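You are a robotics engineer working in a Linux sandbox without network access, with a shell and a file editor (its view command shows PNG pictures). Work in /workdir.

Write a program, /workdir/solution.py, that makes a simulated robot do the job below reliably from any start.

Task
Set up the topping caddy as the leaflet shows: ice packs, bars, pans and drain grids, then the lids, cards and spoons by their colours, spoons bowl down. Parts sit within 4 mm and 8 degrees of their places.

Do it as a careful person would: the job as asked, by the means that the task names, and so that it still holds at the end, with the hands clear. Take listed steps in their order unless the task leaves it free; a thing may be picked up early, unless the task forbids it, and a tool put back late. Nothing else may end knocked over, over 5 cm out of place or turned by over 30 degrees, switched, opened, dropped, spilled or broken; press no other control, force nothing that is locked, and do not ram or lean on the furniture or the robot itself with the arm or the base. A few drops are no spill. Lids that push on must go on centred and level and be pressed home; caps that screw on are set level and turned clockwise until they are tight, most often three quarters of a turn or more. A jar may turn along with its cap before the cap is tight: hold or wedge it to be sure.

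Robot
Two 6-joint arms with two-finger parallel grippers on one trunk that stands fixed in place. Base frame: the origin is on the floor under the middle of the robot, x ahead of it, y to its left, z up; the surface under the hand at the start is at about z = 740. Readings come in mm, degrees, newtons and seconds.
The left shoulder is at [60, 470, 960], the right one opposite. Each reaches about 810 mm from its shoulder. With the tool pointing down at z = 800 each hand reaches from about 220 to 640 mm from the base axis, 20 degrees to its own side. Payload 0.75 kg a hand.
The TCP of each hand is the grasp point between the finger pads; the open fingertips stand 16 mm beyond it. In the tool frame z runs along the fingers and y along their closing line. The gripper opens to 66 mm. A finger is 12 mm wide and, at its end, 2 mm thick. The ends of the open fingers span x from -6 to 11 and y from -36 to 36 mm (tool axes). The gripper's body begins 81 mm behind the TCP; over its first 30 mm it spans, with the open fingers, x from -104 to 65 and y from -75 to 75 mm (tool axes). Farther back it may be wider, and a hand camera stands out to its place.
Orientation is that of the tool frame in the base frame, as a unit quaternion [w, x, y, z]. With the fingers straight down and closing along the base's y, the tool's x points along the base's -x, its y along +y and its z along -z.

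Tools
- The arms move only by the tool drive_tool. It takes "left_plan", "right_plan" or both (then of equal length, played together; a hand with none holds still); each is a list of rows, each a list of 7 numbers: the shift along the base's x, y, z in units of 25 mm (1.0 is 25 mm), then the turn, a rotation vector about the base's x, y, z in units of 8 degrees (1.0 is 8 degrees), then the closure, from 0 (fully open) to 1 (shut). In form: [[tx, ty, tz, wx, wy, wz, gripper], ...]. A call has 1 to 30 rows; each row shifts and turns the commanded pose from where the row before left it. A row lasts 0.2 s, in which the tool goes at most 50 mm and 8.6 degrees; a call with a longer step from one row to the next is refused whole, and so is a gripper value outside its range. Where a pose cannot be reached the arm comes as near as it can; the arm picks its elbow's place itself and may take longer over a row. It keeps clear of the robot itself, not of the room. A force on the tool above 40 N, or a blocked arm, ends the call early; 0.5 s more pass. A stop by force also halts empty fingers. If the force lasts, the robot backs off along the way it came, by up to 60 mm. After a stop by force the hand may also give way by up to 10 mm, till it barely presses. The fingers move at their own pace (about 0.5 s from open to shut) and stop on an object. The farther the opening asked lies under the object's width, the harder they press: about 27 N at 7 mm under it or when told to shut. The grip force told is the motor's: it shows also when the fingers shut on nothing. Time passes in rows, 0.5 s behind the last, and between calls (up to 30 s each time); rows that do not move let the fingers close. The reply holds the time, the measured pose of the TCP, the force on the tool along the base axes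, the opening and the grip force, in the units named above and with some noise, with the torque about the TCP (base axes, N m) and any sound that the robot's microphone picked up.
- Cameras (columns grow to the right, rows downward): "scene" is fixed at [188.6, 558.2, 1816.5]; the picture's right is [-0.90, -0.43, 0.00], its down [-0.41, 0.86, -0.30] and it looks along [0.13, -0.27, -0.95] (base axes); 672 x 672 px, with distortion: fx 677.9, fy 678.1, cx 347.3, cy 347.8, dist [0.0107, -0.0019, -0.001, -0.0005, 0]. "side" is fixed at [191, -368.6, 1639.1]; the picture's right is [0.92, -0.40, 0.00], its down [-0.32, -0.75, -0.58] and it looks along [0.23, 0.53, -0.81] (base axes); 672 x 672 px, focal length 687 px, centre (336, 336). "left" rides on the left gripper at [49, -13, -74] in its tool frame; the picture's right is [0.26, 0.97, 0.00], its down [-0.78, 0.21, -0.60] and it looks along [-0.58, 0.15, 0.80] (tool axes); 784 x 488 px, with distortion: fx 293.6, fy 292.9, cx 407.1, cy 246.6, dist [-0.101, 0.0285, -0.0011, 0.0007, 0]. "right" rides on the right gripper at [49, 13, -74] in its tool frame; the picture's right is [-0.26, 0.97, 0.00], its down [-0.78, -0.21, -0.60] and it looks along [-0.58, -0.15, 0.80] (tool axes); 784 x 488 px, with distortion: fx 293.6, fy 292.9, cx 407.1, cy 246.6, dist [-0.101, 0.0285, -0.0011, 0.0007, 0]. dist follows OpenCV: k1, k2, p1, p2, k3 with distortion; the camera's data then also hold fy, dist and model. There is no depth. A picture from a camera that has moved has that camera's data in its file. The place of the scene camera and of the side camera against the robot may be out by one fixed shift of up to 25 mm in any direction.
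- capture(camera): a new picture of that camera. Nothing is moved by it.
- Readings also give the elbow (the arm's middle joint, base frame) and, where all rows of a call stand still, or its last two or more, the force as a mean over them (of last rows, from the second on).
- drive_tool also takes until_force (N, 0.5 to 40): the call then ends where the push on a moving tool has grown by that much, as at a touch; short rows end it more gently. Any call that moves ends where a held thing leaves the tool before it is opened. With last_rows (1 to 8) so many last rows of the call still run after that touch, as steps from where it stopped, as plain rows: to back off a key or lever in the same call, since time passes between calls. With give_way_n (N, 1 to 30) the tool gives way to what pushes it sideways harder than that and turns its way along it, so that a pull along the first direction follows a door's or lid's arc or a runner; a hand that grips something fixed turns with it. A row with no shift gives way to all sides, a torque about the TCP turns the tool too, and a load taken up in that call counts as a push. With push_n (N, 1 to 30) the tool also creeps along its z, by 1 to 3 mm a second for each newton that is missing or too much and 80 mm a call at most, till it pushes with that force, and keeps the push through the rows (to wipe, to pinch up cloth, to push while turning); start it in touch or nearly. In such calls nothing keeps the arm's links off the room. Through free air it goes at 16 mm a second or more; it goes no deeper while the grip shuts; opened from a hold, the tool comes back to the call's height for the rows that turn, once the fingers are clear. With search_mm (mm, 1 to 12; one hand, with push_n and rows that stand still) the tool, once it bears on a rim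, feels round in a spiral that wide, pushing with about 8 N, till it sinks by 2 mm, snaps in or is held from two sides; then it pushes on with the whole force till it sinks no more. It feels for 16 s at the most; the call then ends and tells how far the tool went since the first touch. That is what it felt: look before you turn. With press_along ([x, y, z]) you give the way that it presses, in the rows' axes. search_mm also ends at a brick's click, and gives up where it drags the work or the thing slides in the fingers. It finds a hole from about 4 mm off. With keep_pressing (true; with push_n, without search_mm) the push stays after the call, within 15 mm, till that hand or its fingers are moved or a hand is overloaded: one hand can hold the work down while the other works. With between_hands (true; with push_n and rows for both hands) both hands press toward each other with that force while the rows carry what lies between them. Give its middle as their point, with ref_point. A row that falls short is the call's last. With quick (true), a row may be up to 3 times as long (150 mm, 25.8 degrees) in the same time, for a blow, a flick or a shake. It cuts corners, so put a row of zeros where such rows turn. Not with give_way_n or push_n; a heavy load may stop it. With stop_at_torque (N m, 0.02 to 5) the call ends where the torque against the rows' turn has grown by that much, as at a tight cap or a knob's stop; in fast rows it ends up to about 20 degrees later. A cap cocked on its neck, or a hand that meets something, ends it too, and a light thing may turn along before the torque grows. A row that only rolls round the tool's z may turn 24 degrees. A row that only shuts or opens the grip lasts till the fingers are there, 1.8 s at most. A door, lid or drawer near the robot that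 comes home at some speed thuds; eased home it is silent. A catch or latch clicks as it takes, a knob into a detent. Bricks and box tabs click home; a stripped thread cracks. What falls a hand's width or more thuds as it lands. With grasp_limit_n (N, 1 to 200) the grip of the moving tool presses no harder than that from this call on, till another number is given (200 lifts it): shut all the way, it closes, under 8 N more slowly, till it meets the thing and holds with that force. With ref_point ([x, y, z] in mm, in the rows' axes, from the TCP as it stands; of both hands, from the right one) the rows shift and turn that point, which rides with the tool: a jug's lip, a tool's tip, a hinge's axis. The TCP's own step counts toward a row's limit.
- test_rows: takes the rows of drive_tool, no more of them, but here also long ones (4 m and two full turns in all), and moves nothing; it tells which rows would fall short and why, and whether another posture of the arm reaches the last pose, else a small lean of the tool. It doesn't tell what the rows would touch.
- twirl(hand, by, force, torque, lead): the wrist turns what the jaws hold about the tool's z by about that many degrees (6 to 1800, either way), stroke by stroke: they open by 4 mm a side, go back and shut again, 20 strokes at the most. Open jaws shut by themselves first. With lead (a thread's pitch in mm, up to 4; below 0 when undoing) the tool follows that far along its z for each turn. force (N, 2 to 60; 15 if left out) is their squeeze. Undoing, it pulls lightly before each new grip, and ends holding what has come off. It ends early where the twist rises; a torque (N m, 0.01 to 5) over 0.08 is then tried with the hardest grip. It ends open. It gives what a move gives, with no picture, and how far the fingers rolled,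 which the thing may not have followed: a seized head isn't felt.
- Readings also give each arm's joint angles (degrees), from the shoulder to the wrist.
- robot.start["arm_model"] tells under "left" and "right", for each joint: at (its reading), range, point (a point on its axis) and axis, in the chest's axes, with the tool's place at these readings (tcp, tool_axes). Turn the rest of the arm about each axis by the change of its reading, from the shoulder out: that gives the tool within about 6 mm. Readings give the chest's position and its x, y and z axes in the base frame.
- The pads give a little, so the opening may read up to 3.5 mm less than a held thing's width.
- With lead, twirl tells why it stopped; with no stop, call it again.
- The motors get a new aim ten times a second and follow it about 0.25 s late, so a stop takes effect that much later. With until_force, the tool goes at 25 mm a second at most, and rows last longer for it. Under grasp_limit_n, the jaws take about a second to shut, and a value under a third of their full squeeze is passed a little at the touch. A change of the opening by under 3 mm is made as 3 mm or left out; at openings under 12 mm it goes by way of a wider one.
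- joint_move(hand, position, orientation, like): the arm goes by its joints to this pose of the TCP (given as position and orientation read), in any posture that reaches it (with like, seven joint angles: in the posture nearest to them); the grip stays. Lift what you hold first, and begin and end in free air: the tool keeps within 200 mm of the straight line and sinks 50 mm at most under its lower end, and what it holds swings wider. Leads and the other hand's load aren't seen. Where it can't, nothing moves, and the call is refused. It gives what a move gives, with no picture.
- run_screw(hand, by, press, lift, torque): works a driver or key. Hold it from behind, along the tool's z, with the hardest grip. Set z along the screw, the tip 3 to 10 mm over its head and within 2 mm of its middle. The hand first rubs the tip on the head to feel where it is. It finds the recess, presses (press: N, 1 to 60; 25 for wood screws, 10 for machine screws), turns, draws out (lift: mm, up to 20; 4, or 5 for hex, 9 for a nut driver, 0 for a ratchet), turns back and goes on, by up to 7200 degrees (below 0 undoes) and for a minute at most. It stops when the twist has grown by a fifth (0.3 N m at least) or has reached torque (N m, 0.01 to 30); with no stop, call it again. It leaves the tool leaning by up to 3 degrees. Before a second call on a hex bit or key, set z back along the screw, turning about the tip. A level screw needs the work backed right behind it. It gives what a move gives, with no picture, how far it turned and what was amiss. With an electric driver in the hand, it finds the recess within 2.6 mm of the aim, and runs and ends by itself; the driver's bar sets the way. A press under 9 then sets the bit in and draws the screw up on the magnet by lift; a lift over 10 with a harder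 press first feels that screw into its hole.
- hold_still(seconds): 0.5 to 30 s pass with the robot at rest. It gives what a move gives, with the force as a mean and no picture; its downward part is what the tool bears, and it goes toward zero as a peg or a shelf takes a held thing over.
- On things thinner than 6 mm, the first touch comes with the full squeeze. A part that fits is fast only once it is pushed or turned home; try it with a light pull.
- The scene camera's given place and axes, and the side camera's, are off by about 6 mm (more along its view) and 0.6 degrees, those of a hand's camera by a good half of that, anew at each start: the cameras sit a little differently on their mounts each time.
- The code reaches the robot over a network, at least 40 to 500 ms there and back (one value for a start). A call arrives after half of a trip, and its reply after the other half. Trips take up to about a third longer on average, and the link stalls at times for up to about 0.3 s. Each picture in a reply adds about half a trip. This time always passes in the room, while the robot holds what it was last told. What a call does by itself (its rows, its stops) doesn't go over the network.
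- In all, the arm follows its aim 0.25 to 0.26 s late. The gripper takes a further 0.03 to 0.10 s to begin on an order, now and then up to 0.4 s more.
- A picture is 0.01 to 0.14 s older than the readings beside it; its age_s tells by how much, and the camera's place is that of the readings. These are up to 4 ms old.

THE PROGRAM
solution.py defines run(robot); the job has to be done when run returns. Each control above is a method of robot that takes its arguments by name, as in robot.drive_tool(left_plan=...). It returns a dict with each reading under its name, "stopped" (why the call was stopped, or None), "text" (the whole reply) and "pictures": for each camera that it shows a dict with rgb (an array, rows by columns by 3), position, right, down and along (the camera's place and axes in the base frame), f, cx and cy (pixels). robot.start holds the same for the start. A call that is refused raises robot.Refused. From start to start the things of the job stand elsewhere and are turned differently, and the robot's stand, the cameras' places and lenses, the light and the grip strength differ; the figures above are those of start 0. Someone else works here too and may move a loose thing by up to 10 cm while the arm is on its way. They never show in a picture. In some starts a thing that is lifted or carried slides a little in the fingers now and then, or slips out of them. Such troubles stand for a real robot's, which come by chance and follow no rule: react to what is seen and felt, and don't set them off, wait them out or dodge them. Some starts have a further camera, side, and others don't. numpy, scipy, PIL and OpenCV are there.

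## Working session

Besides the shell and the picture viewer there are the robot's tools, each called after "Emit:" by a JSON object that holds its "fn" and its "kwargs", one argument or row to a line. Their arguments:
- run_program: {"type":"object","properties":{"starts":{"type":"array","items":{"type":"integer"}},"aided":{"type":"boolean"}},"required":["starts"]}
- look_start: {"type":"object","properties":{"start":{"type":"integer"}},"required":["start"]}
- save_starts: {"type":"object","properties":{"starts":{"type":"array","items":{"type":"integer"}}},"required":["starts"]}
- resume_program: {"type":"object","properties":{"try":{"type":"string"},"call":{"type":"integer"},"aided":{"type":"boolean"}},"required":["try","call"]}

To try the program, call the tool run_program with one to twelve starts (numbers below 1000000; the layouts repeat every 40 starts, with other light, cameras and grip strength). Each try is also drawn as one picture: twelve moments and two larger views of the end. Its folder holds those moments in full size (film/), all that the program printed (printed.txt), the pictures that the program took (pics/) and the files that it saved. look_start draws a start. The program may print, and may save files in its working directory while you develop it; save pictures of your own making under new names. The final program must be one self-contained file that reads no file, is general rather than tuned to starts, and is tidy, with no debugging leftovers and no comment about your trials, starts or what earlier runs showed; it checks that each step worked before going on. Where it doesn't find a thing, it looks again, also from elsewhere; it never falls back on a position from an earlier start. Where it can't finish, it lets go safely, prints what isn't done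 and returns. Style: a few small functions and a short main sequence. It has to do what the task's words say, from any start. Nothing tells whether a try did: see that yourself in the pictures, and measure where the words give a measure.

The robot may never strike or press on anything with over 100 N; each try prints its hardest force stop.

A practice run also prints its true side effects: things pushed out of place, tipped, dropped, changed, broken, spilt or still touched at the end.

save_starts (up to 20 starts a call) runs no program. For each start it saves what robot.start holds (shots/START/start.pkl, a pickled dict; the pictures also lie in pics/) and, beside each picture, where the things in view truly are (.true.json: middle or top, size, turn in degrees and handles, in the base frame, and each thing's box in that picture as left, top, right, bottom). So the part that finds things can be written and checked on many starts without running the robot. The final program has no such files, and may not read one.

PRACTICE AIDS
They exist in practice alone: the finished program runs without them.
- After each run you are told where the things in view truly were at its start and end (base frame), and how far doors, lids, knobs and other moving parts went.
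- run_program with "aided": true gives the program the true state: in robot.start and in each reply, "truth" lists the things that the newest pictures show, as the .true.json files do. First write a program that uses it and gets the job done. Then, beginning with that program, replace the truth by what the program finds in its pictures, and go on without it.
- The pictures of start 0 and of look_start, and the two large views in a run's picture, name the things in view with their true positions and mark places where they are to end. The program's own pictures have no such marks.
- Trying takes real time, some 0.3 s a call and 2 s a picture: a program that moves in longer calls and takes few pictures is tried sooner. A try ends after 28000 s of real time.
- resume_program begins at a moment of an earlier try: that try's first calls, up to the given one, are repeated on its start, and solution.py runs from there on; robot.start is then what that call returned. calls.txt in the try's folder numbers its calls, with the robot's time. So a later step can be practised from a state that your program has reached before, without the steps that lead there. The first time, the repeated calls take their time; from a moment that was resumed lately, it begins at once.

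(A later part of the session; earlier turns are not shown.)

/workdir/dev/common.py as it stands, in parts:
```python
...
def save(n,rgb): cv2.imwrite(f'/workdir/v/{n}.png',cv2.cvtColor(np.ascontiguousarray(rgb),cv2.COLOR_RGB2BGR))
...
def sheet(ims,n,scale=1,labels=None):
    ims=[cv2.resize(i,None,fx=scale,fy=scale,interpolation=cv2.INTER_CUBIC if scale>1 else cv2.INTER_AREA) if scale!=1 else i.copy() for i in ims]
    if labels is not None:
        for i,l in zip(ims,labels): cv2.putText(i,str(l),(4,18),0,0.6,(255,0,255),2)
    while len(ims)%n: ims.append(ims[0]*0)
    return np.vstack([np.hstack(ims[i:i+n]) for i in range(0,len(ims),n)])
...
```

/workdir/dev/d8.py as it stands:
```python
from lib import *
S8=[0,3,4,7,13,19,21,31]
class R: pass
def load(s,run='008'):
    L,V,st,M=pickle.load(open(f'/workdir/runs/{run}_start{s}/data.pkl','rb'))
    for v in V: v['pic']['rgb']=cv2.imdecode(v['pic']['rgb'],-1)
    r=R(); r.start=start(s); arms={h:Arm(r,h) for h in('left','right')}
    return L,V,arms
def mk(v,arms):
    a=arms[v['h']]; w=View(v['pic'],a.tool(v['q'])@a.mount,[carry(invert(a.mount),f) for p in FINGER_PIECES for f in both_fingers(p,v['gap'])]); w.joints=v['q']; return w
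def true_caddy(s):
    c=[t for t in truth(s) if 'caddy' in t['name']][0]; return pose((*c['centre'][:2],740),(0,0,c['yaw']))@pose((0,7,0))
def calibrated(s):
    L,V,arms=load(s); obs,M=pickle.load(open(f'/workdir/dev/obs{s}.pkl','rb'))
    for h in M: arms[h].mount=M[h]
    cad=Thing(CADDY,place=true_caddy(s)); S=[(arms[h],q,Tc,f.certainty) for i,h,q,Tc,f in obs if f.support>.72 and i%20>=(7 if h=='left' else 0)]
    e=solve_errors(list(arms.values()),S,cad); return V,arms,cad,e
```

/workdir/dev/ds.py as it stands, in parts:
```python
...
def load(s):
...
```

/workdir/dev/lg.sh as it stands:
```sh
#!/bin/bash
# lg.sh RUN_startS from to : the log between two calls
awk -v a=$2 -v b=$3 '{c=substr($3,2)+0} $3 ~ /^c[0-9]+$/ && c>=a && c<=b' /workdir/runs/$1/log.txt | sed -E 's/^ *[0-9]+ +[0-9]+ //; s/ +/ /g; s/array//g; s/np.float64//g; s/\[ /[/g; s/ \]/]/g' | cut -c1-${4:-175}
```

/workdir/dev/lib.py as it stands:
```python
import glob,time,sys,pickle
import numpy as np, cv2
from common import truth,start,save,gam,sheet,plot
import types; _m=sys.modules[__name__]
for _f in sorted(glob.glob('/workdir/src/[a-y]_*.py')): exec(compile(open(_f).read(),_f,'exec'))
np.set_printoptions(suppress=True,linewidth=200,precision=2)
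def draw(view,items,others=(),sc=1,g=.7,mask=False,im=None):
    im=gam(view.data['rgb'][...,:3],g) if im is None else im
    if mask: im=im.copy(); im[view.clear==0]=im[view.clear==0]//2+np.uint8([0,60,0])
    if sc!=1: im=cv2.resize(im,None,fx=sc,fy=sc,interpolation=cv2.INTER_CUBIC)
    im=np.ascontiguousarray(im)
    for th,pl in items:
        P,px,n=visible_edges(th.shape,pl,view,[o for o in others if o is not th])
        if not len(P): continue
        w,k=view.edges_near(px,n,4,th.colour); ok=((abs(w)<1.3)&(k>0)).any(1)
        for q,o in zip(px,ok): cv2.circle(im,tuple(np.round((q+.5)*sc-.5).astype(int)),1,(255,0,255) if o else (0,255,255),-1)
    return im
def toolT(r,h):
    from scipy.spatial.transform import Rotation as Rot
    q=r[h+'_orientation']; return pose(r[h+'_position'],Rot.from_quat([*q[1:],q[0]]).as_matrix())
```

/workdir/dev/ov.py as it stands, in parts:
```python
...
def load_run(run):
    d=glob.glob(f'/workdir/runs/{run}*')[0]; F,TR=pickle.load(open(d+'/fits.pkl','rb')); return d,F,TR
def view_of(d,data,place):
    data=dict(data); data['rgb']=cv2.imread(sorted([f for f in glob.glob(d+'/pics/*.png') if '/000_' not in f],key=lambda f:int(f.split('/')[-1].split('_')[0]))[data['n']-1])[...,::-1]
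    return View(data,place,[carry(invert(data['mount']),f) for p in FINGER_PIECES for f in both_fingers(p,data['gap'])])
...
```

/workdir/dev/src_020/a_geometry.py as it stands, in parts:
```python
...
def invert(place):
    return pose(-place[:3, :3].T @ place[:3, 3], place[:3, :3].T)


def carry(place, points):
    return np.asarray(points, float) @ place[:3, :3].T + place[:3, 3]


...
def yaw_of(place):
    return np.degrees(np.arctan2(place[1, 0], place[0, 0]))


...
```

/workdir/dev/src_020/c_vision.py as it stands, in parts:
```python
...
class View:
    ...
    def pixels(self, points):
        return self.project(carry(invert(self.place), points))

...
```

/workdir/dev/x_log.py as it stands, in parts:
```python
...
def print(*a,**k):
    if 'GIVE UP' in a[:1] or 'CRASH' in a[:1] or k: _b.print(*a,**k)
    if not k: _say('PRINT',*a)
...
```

```bash
cd /workdir; dev/lg.sh 023_start12 236 252 190; grep -h -B1 -A1 "left the tool" runs/*/log.txt | grep -E "TEXT|follow|creep" | sed -E 's/^ *[0-9]+ +[0-9]+ //; s/ +/ /g; s/; the commanded.*//' | cut -c1-150; grep -c "left the tool" runs/*/log.txt | grep -v ":0"; grep -h "slipped out" runs/*/log.txt | sed -E 's/ +/ /g' | cut -c1-100
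```

```text
c236 fit#237 caddy pic [236] sup 0.84 n 289 [0.5 0.3 -0. 0.3 0.1 0.2]
c236 fit#238 bar pic [234, 236] sup 0.83 n 220 [-0.5 0.9 -0.5 0.2 -0.1 -0.2]
c236 fit#239 bar pic [234, 236] sup 0.84 n 221 [-0.3 0.9 -0.6 0.3 -2.3 -0.1]
c236 SEEN bar [-0.5 0.9 -0.5 0.2 -0.1 -0.2] true (([-0.6, 0.4, 0.]), 'yaw', 0.0, 'tilt', 0)
c236 DONE bar [-0.5 0.9 -0.5 0.2 -0.1 -0.2] true (([-0.6, 0.4, 0.]), 'yaw', 0.0, 'tilt', 0)
c236 FILL pan 0.0
c236 plan 
c236 -> ('seat', 'left', (1.3), ([508.9, 102.9, 774. , -0.1, -0.3, 101.5]), 'hold', ([-2.6, 56.1, 58.3, 180. , 0. , 0.]))
c236 pick 
c237 L follow [395.6 256.5 830.9] d 178 miss [0.5 -0.8 -0.7] [-0.1 0.3 0.1] q [-49 39 89 35 87 -39] gap 65.9 F [1 -1 2]
c239 L follow [358.2 315.6 857.3] d 75 miss [-0.7 -0.5 0.2] [0. -0.1 0.1] q [-27 8 121 1 52 62] gap 65.9 F [4 -1 -2]
c240 fit#240 pan pic [238, 240] sup 0.82 n 665 [-0.6 0.6 0.9 -0.1 0.2 -0.1]
c240 fit#241 pan pic [238, 240] sup 0.82 n 665 [-0.6 0.6 0.9 -0.1 0.2 -0.1]
c240 fit#242 pan pic [240] sup 0.80 n 317 [-0.1 -0.4 0.1 -0.1 0.2 0.]
c240 close_on 
c241 L settle [359.7 316.6 824.6] d 33 miss [0.3 0.5 -1.1] [0.2 0. -0.1] q [-27 13 123 1 46 63] gap 13.8 F [0 1 2]
c242 L go_on 6 miss [-0.5 -0.2 -0.5] [0.3 0.2 -0.1] q [-27.2 13.5 123.3 0.7 45.1 62.8] F [-1 0 2]
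c243 L go_on 4 miss [1.1 0.1 0.6] [0.2 0. 0.1] q [-27.1 14. 123.4 0.6 44.3 62.8] F [0 0 1]
c244 L go_on 12 miss [0. -0.3 0.7] [0.2 0. 0.1] q [-27.3 15.6 123.9 0.6 42.1 62.6] F [1 0 2]
c245 L grip 0 gap 2.2 force 33.1 moved [-0. 0.2 0.2 -0.1 0.1 0.]
c246 L creep [358.1 314.8 833.6] d 30 miss [0.3 -0.7 -1.3] [-0. 0.3 -0.2] q [-27 12 122 1 48 63] gap 2.2 F [1 0 -4]
c247 fit#243 pan pic [247] sup 0.76 n 210 [-0.1 -0.2 0.5 0. 0.7 -0.1]
c247 fit#244 pan pic [247] sup 0.78 n 211 [-0.4 -0.1 2.5 -0.9 0.7 -0.1]
c247 plan 
c247 -> ('seat', 'left', (0.5), ([508.9, 102.9, 774. , -0.1, -0.3, 101.5]), 'hold', ([-2.7, 55.9, 59.5, 180. , -0.1, -0.8]))
c247 seat 
c248 TEXT heard: thud stopped in row 5 (left hand): the held thing left the tool; the commanded pose is now the measured one
c248 L follow [454.3 89. 891.2] d 252 miss [-56.6 178.2 8.7] [0.2 0.3 -9.8] q [-31 13 105 1 64 57] gap 0.0 F [0 0 0]
c248 PRINT the pan slipped out of the left hand
c248 seek 
c249 L follow [298.8 203.1 877.1] d 120 miss [-0.7 -0.6 -0.] [-0.1 0.2 -0.] q [-56 12 113 17 62 -3] gap 65.9 F [2 -2 -1]
c251 L follow [410.3 182. 873.] d 114 miss [-1. 0.8 -0.7] [-0.5 0.3 -0.4] q [-45 27 89 16 69 -39] gap 65.9 F [-4 3 0]
c453 TEXT stopped in row 9 (left hand): the held thing left the tool
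c322 TEXT stopped in row 16 (left hand): the held thing left the tool
c322 L follow [396.9 198.9 890. ] d 374 miss [38.8 94. 19.9] [ 0.1 0. 27.7] q [-27 16 98 5 64 -34] gap 0.0 F [-2 1 -1]
c63 TEXT stopped in row 16 (right hand): the held thing left the tool
c63 R follow [365.6 -1. 799.4] d 253 miss [ 16.2 -44.6 65.8] [ 0.5 -0.8 -21. ] q [ 53 46 55 -1 82 -24] gap 0.0 F [-4 -4 -1]
c61 TEXT stopped in row 7 (right hand): the held thing left the tool
c61 R creep [ 340.7 -138.7 798.2] d 30 miss [0.9 0. 0.2] [ 0.1 -0. -0.2] q [50 32 96 -1 53 52] gap 0.0 F [1 1 0]
c371 TEXT stopped in row 10 (left hand): the held thing left the tool
c371 L follow [437.7 301.7 889.1] d 175 miss [ 1.8 41.9 1.8] [ -0.3 0.5 -16.4] q [-20 16 103 5 61 16] gap 0.0 F [0 1 0]
c63 TEXT stopped in row 10 (right hand): the held thing left the tool
c63 R follow [321.2 -1.3 798.8] d 255 miss [ 40.1 -96.6 66.6] [ 0.4 -0.9 -30.5] q [50 34 77 3 72 12] gap 0.0 F [-1 -1 0]
c248 TEXT heard: thud stopped in row 5 (left hand): the held thing left the tool
c248 L follow [454.3 89. 891.2] d 252 miss [-56.6 178.2 8.7] [ 0.2 0.3 -9.8] q [-31 13 105 1 64 57] gap 0.0 F [0 0 0]
runs/009_start0/log.txt:2
runs/014_start0/log.txt:1
runs/021_start1/log.txt:1
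runs/022_start0/log.txt:2
runs/022_start1/log.txt:1
runs/023_start12/log.txt:1
 359 866 c322 PRINT the pan slipped out of the left hand
 120 169 c63 PRINT the bar slipped out of the right hand
 96 164 c61 PRINT the bar slipped out of the right hand
 390 823 c371 PRINT the pan slipped out of the left hand
 106 168 c63 PRINT the bar slipped out of the right hand
 279 560 c248 PRINT the pan slipped out of the left hand
```

```bash
cd /workdir/dev; grep -B3 -A2 "left the tool" ../runs/009_start0/log.txt | cut -c1-200; python - <<'E'
from lib import *
F,TR=pickle.load(open('/workdir/runs/023_start12/fits.pkl','rb'))
last=None
for k in sorted(TR):
    if 236<k<420:
        s=[(t['centre'],t['yaw'],t['tilt']) for t in TR[k] or [] if 'topping pan' in t['name']]
        if k<275 or s!=last: print(k,s)
        last=s
E
sed -n 249,250p ../runs/023_start12/calls.txt | cut -c1-600
```

```text
 310  791 c452    plan 
 310  791 c452     -> ('seat', 'left', np.float64(0.6), array([369.1, 270.3, 749.8,   0. ,  -0.1, 157.6]), 'hold', array([   0.1,   -2.7,   24.2,  125.5, -123.8,    5.4]))
 310  791 c452    seat 
 311  794 c453      TEXT stopped in row 9 (left hand): the held thing left the tool; the commanded pose is now the measured one
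 311  794 c453      L to [370.1 272.8 856. ] d 207 miss [48.2 14.2  2.9] [-0.   0.3  9.1] q [-31  20 104  10  58  66] gap 0.0 F [-1  0  0] 
 311  794 c453    PRINT the left arm was stopped: stopped in row 9 (left hand): the held thing left the tool; the commanded pose is now the measured one
 311  794 c453    plan 
 312  794 c453     -> ('put down', 'left', np.float64(1.3), array([ 541.4,  368.8,  740. ,    0. ,    0. , -105. ]), 'hold', array([   0.1,   -2.7,   24.2,  125.5, -123.8,    5.4]))
238 [([408.0, 509.0, 769.0], -90.0, 0), ([408.0, 415.0, 769.0], -90.0, 0), ([408.0, 321.0, 769.0], -90.0, 0)]
240 [([408.0, 509.0, 769.0], -90.0, 0), ([408.0, 415.0, 769.0], -90.0, 0), ([408.0, 321.0, 769.0], -90.0, 0)]
247 [([408.0, 509.0, 769.0], -90.0, 0), ([408.0, 415.0, 769.0], -90.0, 0), ([408.0, 320.0, 797.0], -90.0, 1)]
250 [([408.0, 509.0, 769.0], -90.0, 0), ([408.0, 415.0, 769.0], -90.0, 0), ([554.0, 317.0, 25.0], -102.0, 0)]
252 [([408.0, 509.0, 769.0], -90.0, 0), ([408.0, 415.0, 769.0], -90.0, 0), ([554.0, 317.0, 25.0], -102.0, 0)]
254 [([408.0, 509.0, 769.0], -90.0, 0), ([408.0, 415.0, 769.0], -90.0, 0), ([554.0, 317.0, 25.0], -102.0, 0)]
256 [([408.0, 509.0, 769.0], -90.0, 0), ([408.0, 415.0, 769.0], -90.0, 0), ([554.0, 317.0, 25.0], -102.0, 0)]
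258 [([408.0, 509.0, 769.0], -90.0, 0), ([408.0, 415.0, 769.0], -90.0, 0), ([554.0, 317.0, 25.0], -102.0, 0)]
260 [([408.0, 509.0, 769.0], -90.0, 0), ([408.0, 415.0, 769.0], -90.0, 0), ([554.0, 317.0, 25.0], -102.0, 0)]
262 [([408.0, 509.0, 769.0], -90.0, 0), ([408.0, 415.0, 769.0], -90.0, 0), ([554.0, 317.0, 25.0], -102.0, 0)]
264 [([408.0, 509.0, 769.0], -90.0, 0), ([408.0, 415.0, 769.0], -90.0, 0), ([554.0, 317.0, 25.0], -102.0, 0)]
266 [([408.0, 509.0, 769.0], -90.0, 0), ([408.0, 415.0, 769.0], -90.0, 0), ([554.0, 317.0, 25.0], -102.0, 0)]
268 [([408.0, 509.0, 769.0], -90.0, 0), ([408.0, 415.0, 769.0], -90.0, 0), ([554.0, 317.0, 25.0], -102.0, 0)]
270 [([408.0, 509.0, 769.0], -90.0, 0), ([408.0, 415.0, 769.0], -90.0, 0), ([554.0, 317.0, 25.0], -102.0, 0)]
272 [([408.0, 509.0, 769.0], -90.0, 0), ([408.0, 415.0, 769.0], -90.0, 0), ([554.0, 317.0, 25.0], -102.0, 0)]
274 [([408.0, 509.0, 769.0], -90.0, 0), ([408.0, 415.0, 769.0], -90.0, 0), ([554.0, 317.0, 25.0], -102.0, 0)]
249 564.0 s drive_tool
250 564.1 s capture
```

```bash
cd /workdir/dev; python - <<'E'
from lib import *
for run,c,key in (('014_start0',322,'topping pan'),('021_start1',63,'pan bar'),('022_start0',61,'pan bar'),('022_start0',371,'topping pan'),('022_start1',63,'pan bar')):
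    try: F,TR=pickle.load(open(f'/workdir/runs/{run}/fits.pkl','rb'))
    except Exception as e: print(run,e); continue
    ks=sorted(k for k in TR if TR[k])
    b=[k for k in ks if k<=c][-1:]; a=[k for k in ks if k>c][:6]
    print(run,c)
    last=None
    for k in b+a:
        s=[(t['centre'],t['yaw'],t['tilt']) for t in TR[k] if key in t['name']]
        if s!=last: print('  ',k,s)
        last=s
E
python - <<'E'
import cv2,glob
fs=sorted(glob.glob('/workdir/runs/023_start12/film/*.png')); print(fs)
import numpy as np
ims=[cv2.imread(f) for f in fs[5:8]]
cv2.imwrite('/workdir/v/a.png',np.hstack(ims))
E
```

```text
014_start0 322
   321 [([352.0, 660.0, 769.0], -90.0, 0), ([354.0, 567.0, 799.0], -89.0, 0), ([348.0, 284.0, 799.0], -22.0, 0)]
   324 [([352.0, 660.0, 769.0], -90.0, 0), ([426.0, 400.0, 778.0], -158.0, 2), ([348.0, 284.0, 799.0], -22.0, 0)]
021_start1 63
   62 [([370.0, -253.0, 787.0], -90.0, 4), ([369.0, -290.0, 756.0], -90.0, 0)]
   65 [([438.0, -110.0, 750.0], -177.0, 90), ([369.0, -290.0, 756.0], -90.0, 0)]
022_start0 61
   55 [([362.0, -138.0, 756.0], -90.0, 0), ([362.0, -174.0, 756.0], -90.0, 0)]
   63 [([360.0, -138.0, 756.0], -91.0, 0), ([362.0, -174.0, 756.0], -90.0, 0)]
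022_start0 371
   370 [([352.0, 660.0, 769.0], -90.0, 0), ([352.0, 566.0, 769.0], -90.0, 0), ([356.0, 475.0, 828.0], -90.0, 0)]
   373 [([352.0, 660.0, 769.0], -90.0, 0), ([352.0, 566.0, 769.0], -90.0, 0), ([428.0, 373.0, 795.0], -53.0, 62)]
022_start1 63
   62 [([370.0, -254.0, 787.0], -90.0, 0), ([369.0, -290.0, 756.0], -90.0, 0)]
   65 [([308.0, -187.0, 759.0], 83.0, 178), ([369.0, -290.0, 756.0], -90.0, 0)]
['/workdir/runs/023_start12/film/00_0s.png', '/workdir/runs/023_start12/film/01_56s.png', '/workdir/runs/023_start12/film/02_97s.png', '/workdir/runs/023_start12/film/03_175s.png', '/workdir/runs/023_start12/film/04_273s.png', '/workdir/runs/023_start12/film/05_378s.png', '/workdir/runs/023_start12/film/06_597s.png', '/workdir/runs/023_start12/film/07_775s.png', '/workdir/runs/023_start12/film/08_956s.png', '/workdir/runs/023_start12/film/09_1181s.png', '/workdir/runs/023_start12/film/10_1384s.png', '/workdir/runs/023_start12/film/11_1631s.png']
```

View /workdir/v/a.png

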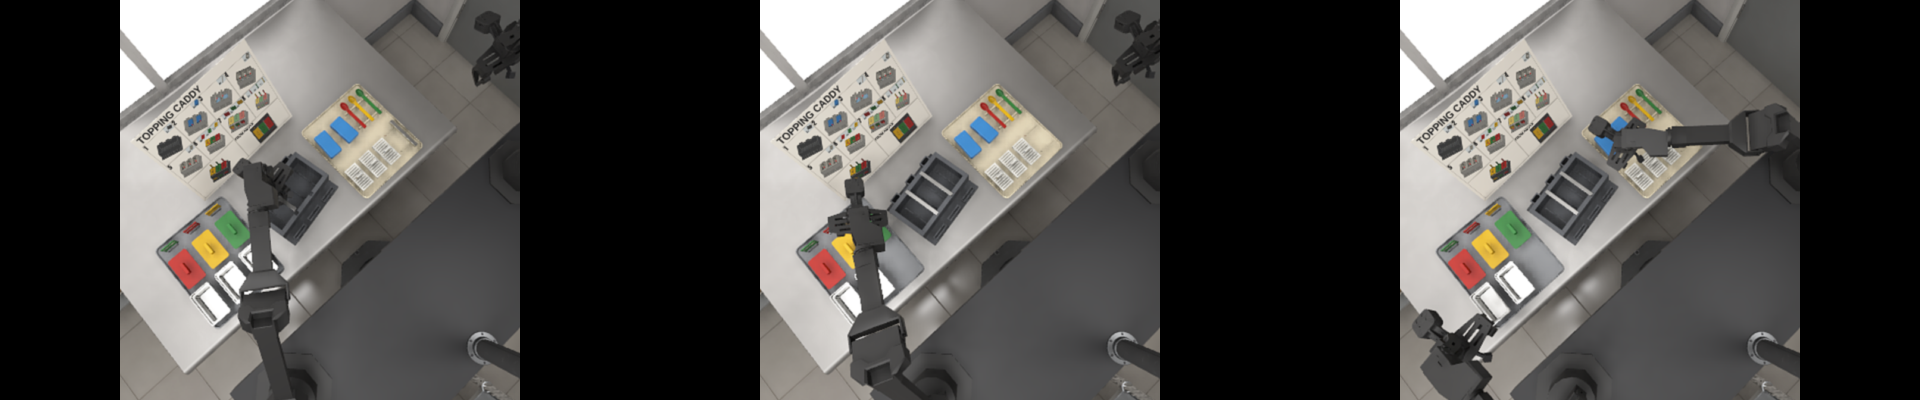

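```bash
cd /workdir/dev; cat t.py worlds.py lib.py ed.py; cat sim.py
```

```text
from worlds import *
cv2.setNumThreads(1)
for s in map(int,sys.argv[1:]):
    T,arms=world(s); used=[]; out=[]; t0=time.time()
    for step in all_slots():
        for sl in step:
            sl.thing=th=min([t for t in T.of_kind(sl.shape,sl.colour) if t not in used],key=lambda t:np.linalg.norm(t.place[:3,3]-arms[0].shoulder))
            g=ways_to_take(T,arms,th); how,o,tk=plan(T,arms,sl,g)
            out.append((how[0] if how!='seat' else '')+('%s%.1f'%(o.arm.side[0].upper(),o.cost) if np.isfinite(o.cost) else 'XX%d'%len(g))+('@%d'%(o.goal.place[2,3]-740) if how[0]=='p' and np.isfinite(o.cost) else ''))
            th.place=sl.place(T); used.append(th)
        out.append('|')
    print(s,round(yaw_of(T.caddy.place)),' '.join(out),'%.0fs'%(time.time()-t0),flush=True)
from d8 import *
def world(s,rng=None):
    T=Table(); T.caddy.place=true_caddy(s); tr=truth(s); get=lambda n:[t for t in tr if n in t['name']]
    def P(t,z=None,turn=0): return pose((*t['centre'][:2],t['foot_top_z'][0] if z is None else z),(0,0,t['yaw']+turn))
    def add(sh,c,p): T.things.append(Thing(sh,c,p)); return p
    for t in get('ice'): add(ICE,'blue',P(t))
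    for t in get('pan bar'): add(BAR,None,P(t,t['centre'][2]-6))
    pans=[add(PAN,None,P(t)) for t in get('topping pan')]
    y=add(LID,'yellow',P(get('yellow pan')[0])); g=add(LID,'green',P(get('green pan')[0])); add(LID,'red',y@invert(g)@y if abs(offset(y,g)[5])<2 else y@pose((-94,0,0)))
    a=add(CARD,'yellow',P(get('cheese')[0])); b=add(CARD,'green',P(get('chives')[0])); c=add(CARD,'red',pose((a[:3,3]+b[:3,3])/2,a[:3,:3]))
    for p in(a,b,c): add(HOLDER,None,p)
    add(TRAY,None,levelled(c,740)@pose((0,-139,0)))
    y=add(SPOON,'yellow',P(get('yellow top')[0],747.5)); add(SPOON,'green',P(get('green top')[0],747.5)); add(SPOON,'red',y@pose((38,0,0)))
    tray=levelled(y,740)@turned(z=180)@pose((-75,-87.5,0)); add(TRAY,None,tray); add(RAILS,None,tray)
    for t in get('grid'): add(GRID,None,P(t,744 if t['tilt']<2 else 746))
    add(GRID,None,tray@pose((27,-85,4)))
    r=R(); r.start=start(s); arms=[Arm(r,h) for h in('left','right')]
    if rng is not None:
        for a in arms: a.error=rng.normal(size=6)*[1,.2,.2,3,1.3,2.5]
    return T,arms
import glob,time,sys,pickle
import numpy as np, cv2
from common import truth,start,save,gam,sheet,plot
import types; _m=sys.modules[__name__]
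for _f in sorted(glob.glob('/workdir/src/[a-y]_*.py')): exec(compile(open(_f).read(),_f,'exec'))
np.set_printoptions(suppress=True,linewidth=200,precision=2)
def draw(view,items,others=(),sc=1,g=.7,mask=False,im=None):
    im=gam(view.data['rgb'][...,:3],g) if im is None else im
    if mask: im=im.copy(); im[view.clear==0]=im[view.clear==0]//2+np.uint8([0,60,0])
    if sc!=1: im=cv2.resize(im,None,fx=sc,fy=sc,interpolation=cv2.INTER_CUBIC)
    im=np.ascontiguousarray(im)
    for th,pl in items:
        P,px,n=visible_edges(th.shape,pl,view,[o for o in others if o is not th])
        if not len(P): continue
        w,k=view.edges_near(px,n,4,th.colour); ok=((abs(w)<1.3)&(k>0)).any(1)
        for q,o in zip(px,ok): cv2.circle(im,tuple(np.round((q+.5)*sc-.5).astype(int)),1,(255,0,255) if o else (0,255,255),-1)
    return im
def toolT(r,h):
    from scipy.spatial.transform import Rotation as Rot
    q=r[h+'_orientation']; return pose(r[h+'_position'],Rot.from_quat([*q[1:],q[0]]).as_matrix())
def sub(f,a,b):
    f='/workdir/src/'+f if '/' not in f else f
    s=open(f).read(); assert s.count(a)==1,(f,a,s.count(a)); open(f,'w').write(s.replace(a,b))
def between(f,a,b,new):
    f='/workdir/src/'+f if '/' not in f else f
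    s=open(f).read(); i=s.index(a); j=s.index(b,i+1) if b else len(s); open(f,'w').write(s[:i]+new+s[j:])
"""sim.py START... : dry run of the flow with a kinematic stand-in robot and an oracle for the fits"""
import lib
from worlds import *
from scipy.spatial.transform import Rotation as Rot
import collections,traceback
cv2.setNumThreads(1)
V='-v' in sys.argv
class Fake:
    class Refused(Exception): pass
    def __init__(s,st): s.start=st; s.n=0; s.pics=0; s.rows=0; s.warn=collections.Counter()
    def bind(s,T,arms):
        s.T=T; s.arms={a.side:a for a in arms}; s.c={a.side:a.aim.copy() for a in arms}; s.q={a.side:a.joints.copy() for a in arms}; s.gap={a.side:66. for a in arms}
        for a in arms: a.robot=s
    def reply(s):
        r=dict(stopped=None,text='',time_s=s.n)
        for h,a in s.arms.items():
            p=a.forward(s.q[h]); x=Rot.from_matrix(p[:3,:3]).as_quat(); r[h+'_position']=p[:3,3]; r[h+'_orientation']=[x[3],*x[:3]]; r[h+'_finger_gap']=s.gap[h]; r[h+'_contact_force']=[0,0,0]; r[h+'_finger_force']=0; r[h+'_joint angles']=[0]*7
        return r
    def drive_tool(s,**k):
        s.n+=1
        for key,rows in k.items():
            if not key.endswith('_plan'): continue
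            h=key[:-5]; a=s.arms[h]; assert 1<=len(rows)<=30; rel=s.T.relief(); worst=99; s.rows+=len(rows)
            for r in rows:
                st=np.array(r[:6])*(25,25,25,8,8,8); assert np.linalg.norm(st[:3])<50 and np.linalg.norm(st[3:])<8.6 and 0<=r[6]<=1
                s.c[h]=stepped(s.c[h],st); c=a.inverse(s.c[h]); up,fo=np.sin(np.radians([c[1]+SHOULDER_BEND,c[1]+c[2]]))
                if np.linalg.norm(a.forward(c)[:3,3]-s.c[h][:3,3])>3 or (c<LOWEST-4).any() or (c>HIGHEST+4).any(): s.warn[f'limit {h} {s.slot} {np.flatnonzero((c<LOWEST-4)|(c>HIGHEST+4))}']+=1
                c-=np.array([0,-.85*up-.5*fo,-.6*fo,0,0,0]); f=np.array([.1,.45+.45*up,.35,.1,.1,.1]); s.q[h]=np.clip(s.q[h],c-f,c+f)
                s.gap[h]=max(66*(1-r[6]),a.load.width-2 if a.load else 0)
                worst=min(worst,clearance(rel,a.tool(s.q[h]),hand_points(s.gap[h])) if not(r[6]==1 and not a.load) else 99)
            who=[f.name for f in traceback.extract_stack() if f.name in('pick','seat','put_down','hand_over','let_go','close_on','inspect','lower','hover','park','drag','look_from')]
            if worst<-2: s.warn[f'touch {s.slot} {"/".join(who)} {round(worst/5)*5}']+=1
        return s.reply()
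    def capture(s,camera):
        s.pics+=1; a=s.arms[camera]; p=a.forward(s.q[camera])@a.nominal_mount
        return dict(pictures={camera:dict(s.start['pictures'][camera],position=p[:3,3],right=p[:3,0],down=p[:3,1],along=p[:3,2])})
def oracle(thing,views,guess,spread,others=(),frame=None): return Fit(guess,.9,100,np.eye(6))
lib.fit=oracle
for f in [a[2:] for a in sys.argv if a[:2]=='-x']: exec(compile(open(f).read(),f,'exec'),lib.__dict__)
fill,all_slots=lib.fill,lib.all_slots
for st in [int(a) for a in sys.argv[1:] if a[0]!='-']:
    T,arms=world(st,np.random.default_rng(st)); F=Fake(start(st)); F.bind(T,arms); getattr(lib,'_S',{}).update(table=T,arms=arms,cad=dict(centre=[0,0])); t0=time.time(); slots=[s for step in all_slots() for s in step]; out=[]; F.slot=''
    for a in arms: park(T,a)
    for sl in slots:
        sl.thing=choose_thing(T,sl,slots); F.slot=str(sl.thing); n=F.n
        try: fill(T,arms,sl); out.append(str(F.n-n))
        except Trouble as e:
            out.append('XX'); sl.thing.place=sl.place(T)
            for a in arms: a.load=None
    print(st,' '.join(out),'calls',F.n,'pics',F.pics,'rows',F.rows,'%.0fs'%(time.time()-t0),dict(F.warn),flush=True)
```

```bash
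cd /workdir/dev; grep -n -i "card" src_014/g_find.py src_020/g_find.py | head; python - <<'E'
from ov import *
ims=[]
for run in ('023_start0','023_start11'):
    d,F,TR=load_run(run)
    seen=set()
    for f in F:
        if f['shape']=='card' and f['colour']=='yellow' and f['who']=='refit':
            for data,place in f['views']:
                if data['n'] in seen: continue
                seen.add(data['n']); v=view_of(d,data,place); c=carry(f['place'],(0,0,25)); px=v.pixels(c[None])[0].astype(int)
                eye=carry(invert(f['place']),place[:3,3]); im=gam(v.data['rgb'],.7); im=cv2.getRectSubPix(np.ascontiguousarray(im),(240,240),tuple(map(float,px)))
                cv2.putText(im,'eye y %d yaw %d z %d'%(eye[1],yaw_of(f['place']),f['place'][2,3]),(4,18),0,.5,(255,0,255),1); ims.append(im)
save('a',sheet(ims,4))
E
```

```text
src_014/g_find.py:12:STOCK = {"left": [(LID, 1), (CARD, 1), (PAN, 3)], "right": [(ICE, 2), (SPOON, 1), (GRID, 3), (BAR, 2)]}
src_014/g_find.py:83:    """Adds the holders that the cards stand in and the rails that the spoons lie on."""
src_014/g_find.py:86:        if thing.shape is CARD:
src_014/g_find.py:112:            for colour in {ICE: ["blue"], LID: LANES, CARD: LANES, SPOON: LANES}.get(shape, [None]):
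src_020/g_find.py:11:SMALL_PARTS = {"left": {CARD: 3}, "right": {SPOON: 3, BAR: 2}}
src_020/g_find.py:91:        colours = {ICE: ["blue"], LID: LANES, CARD: LANES, SPOON: LANES}.get(shape, [None])
src_020/g_find.py:108:    """Adds the holders that the cards stand in and the rails that the spoons lie on."""
src_020/g_find.py:111:        if thing.shape is CARD:
```

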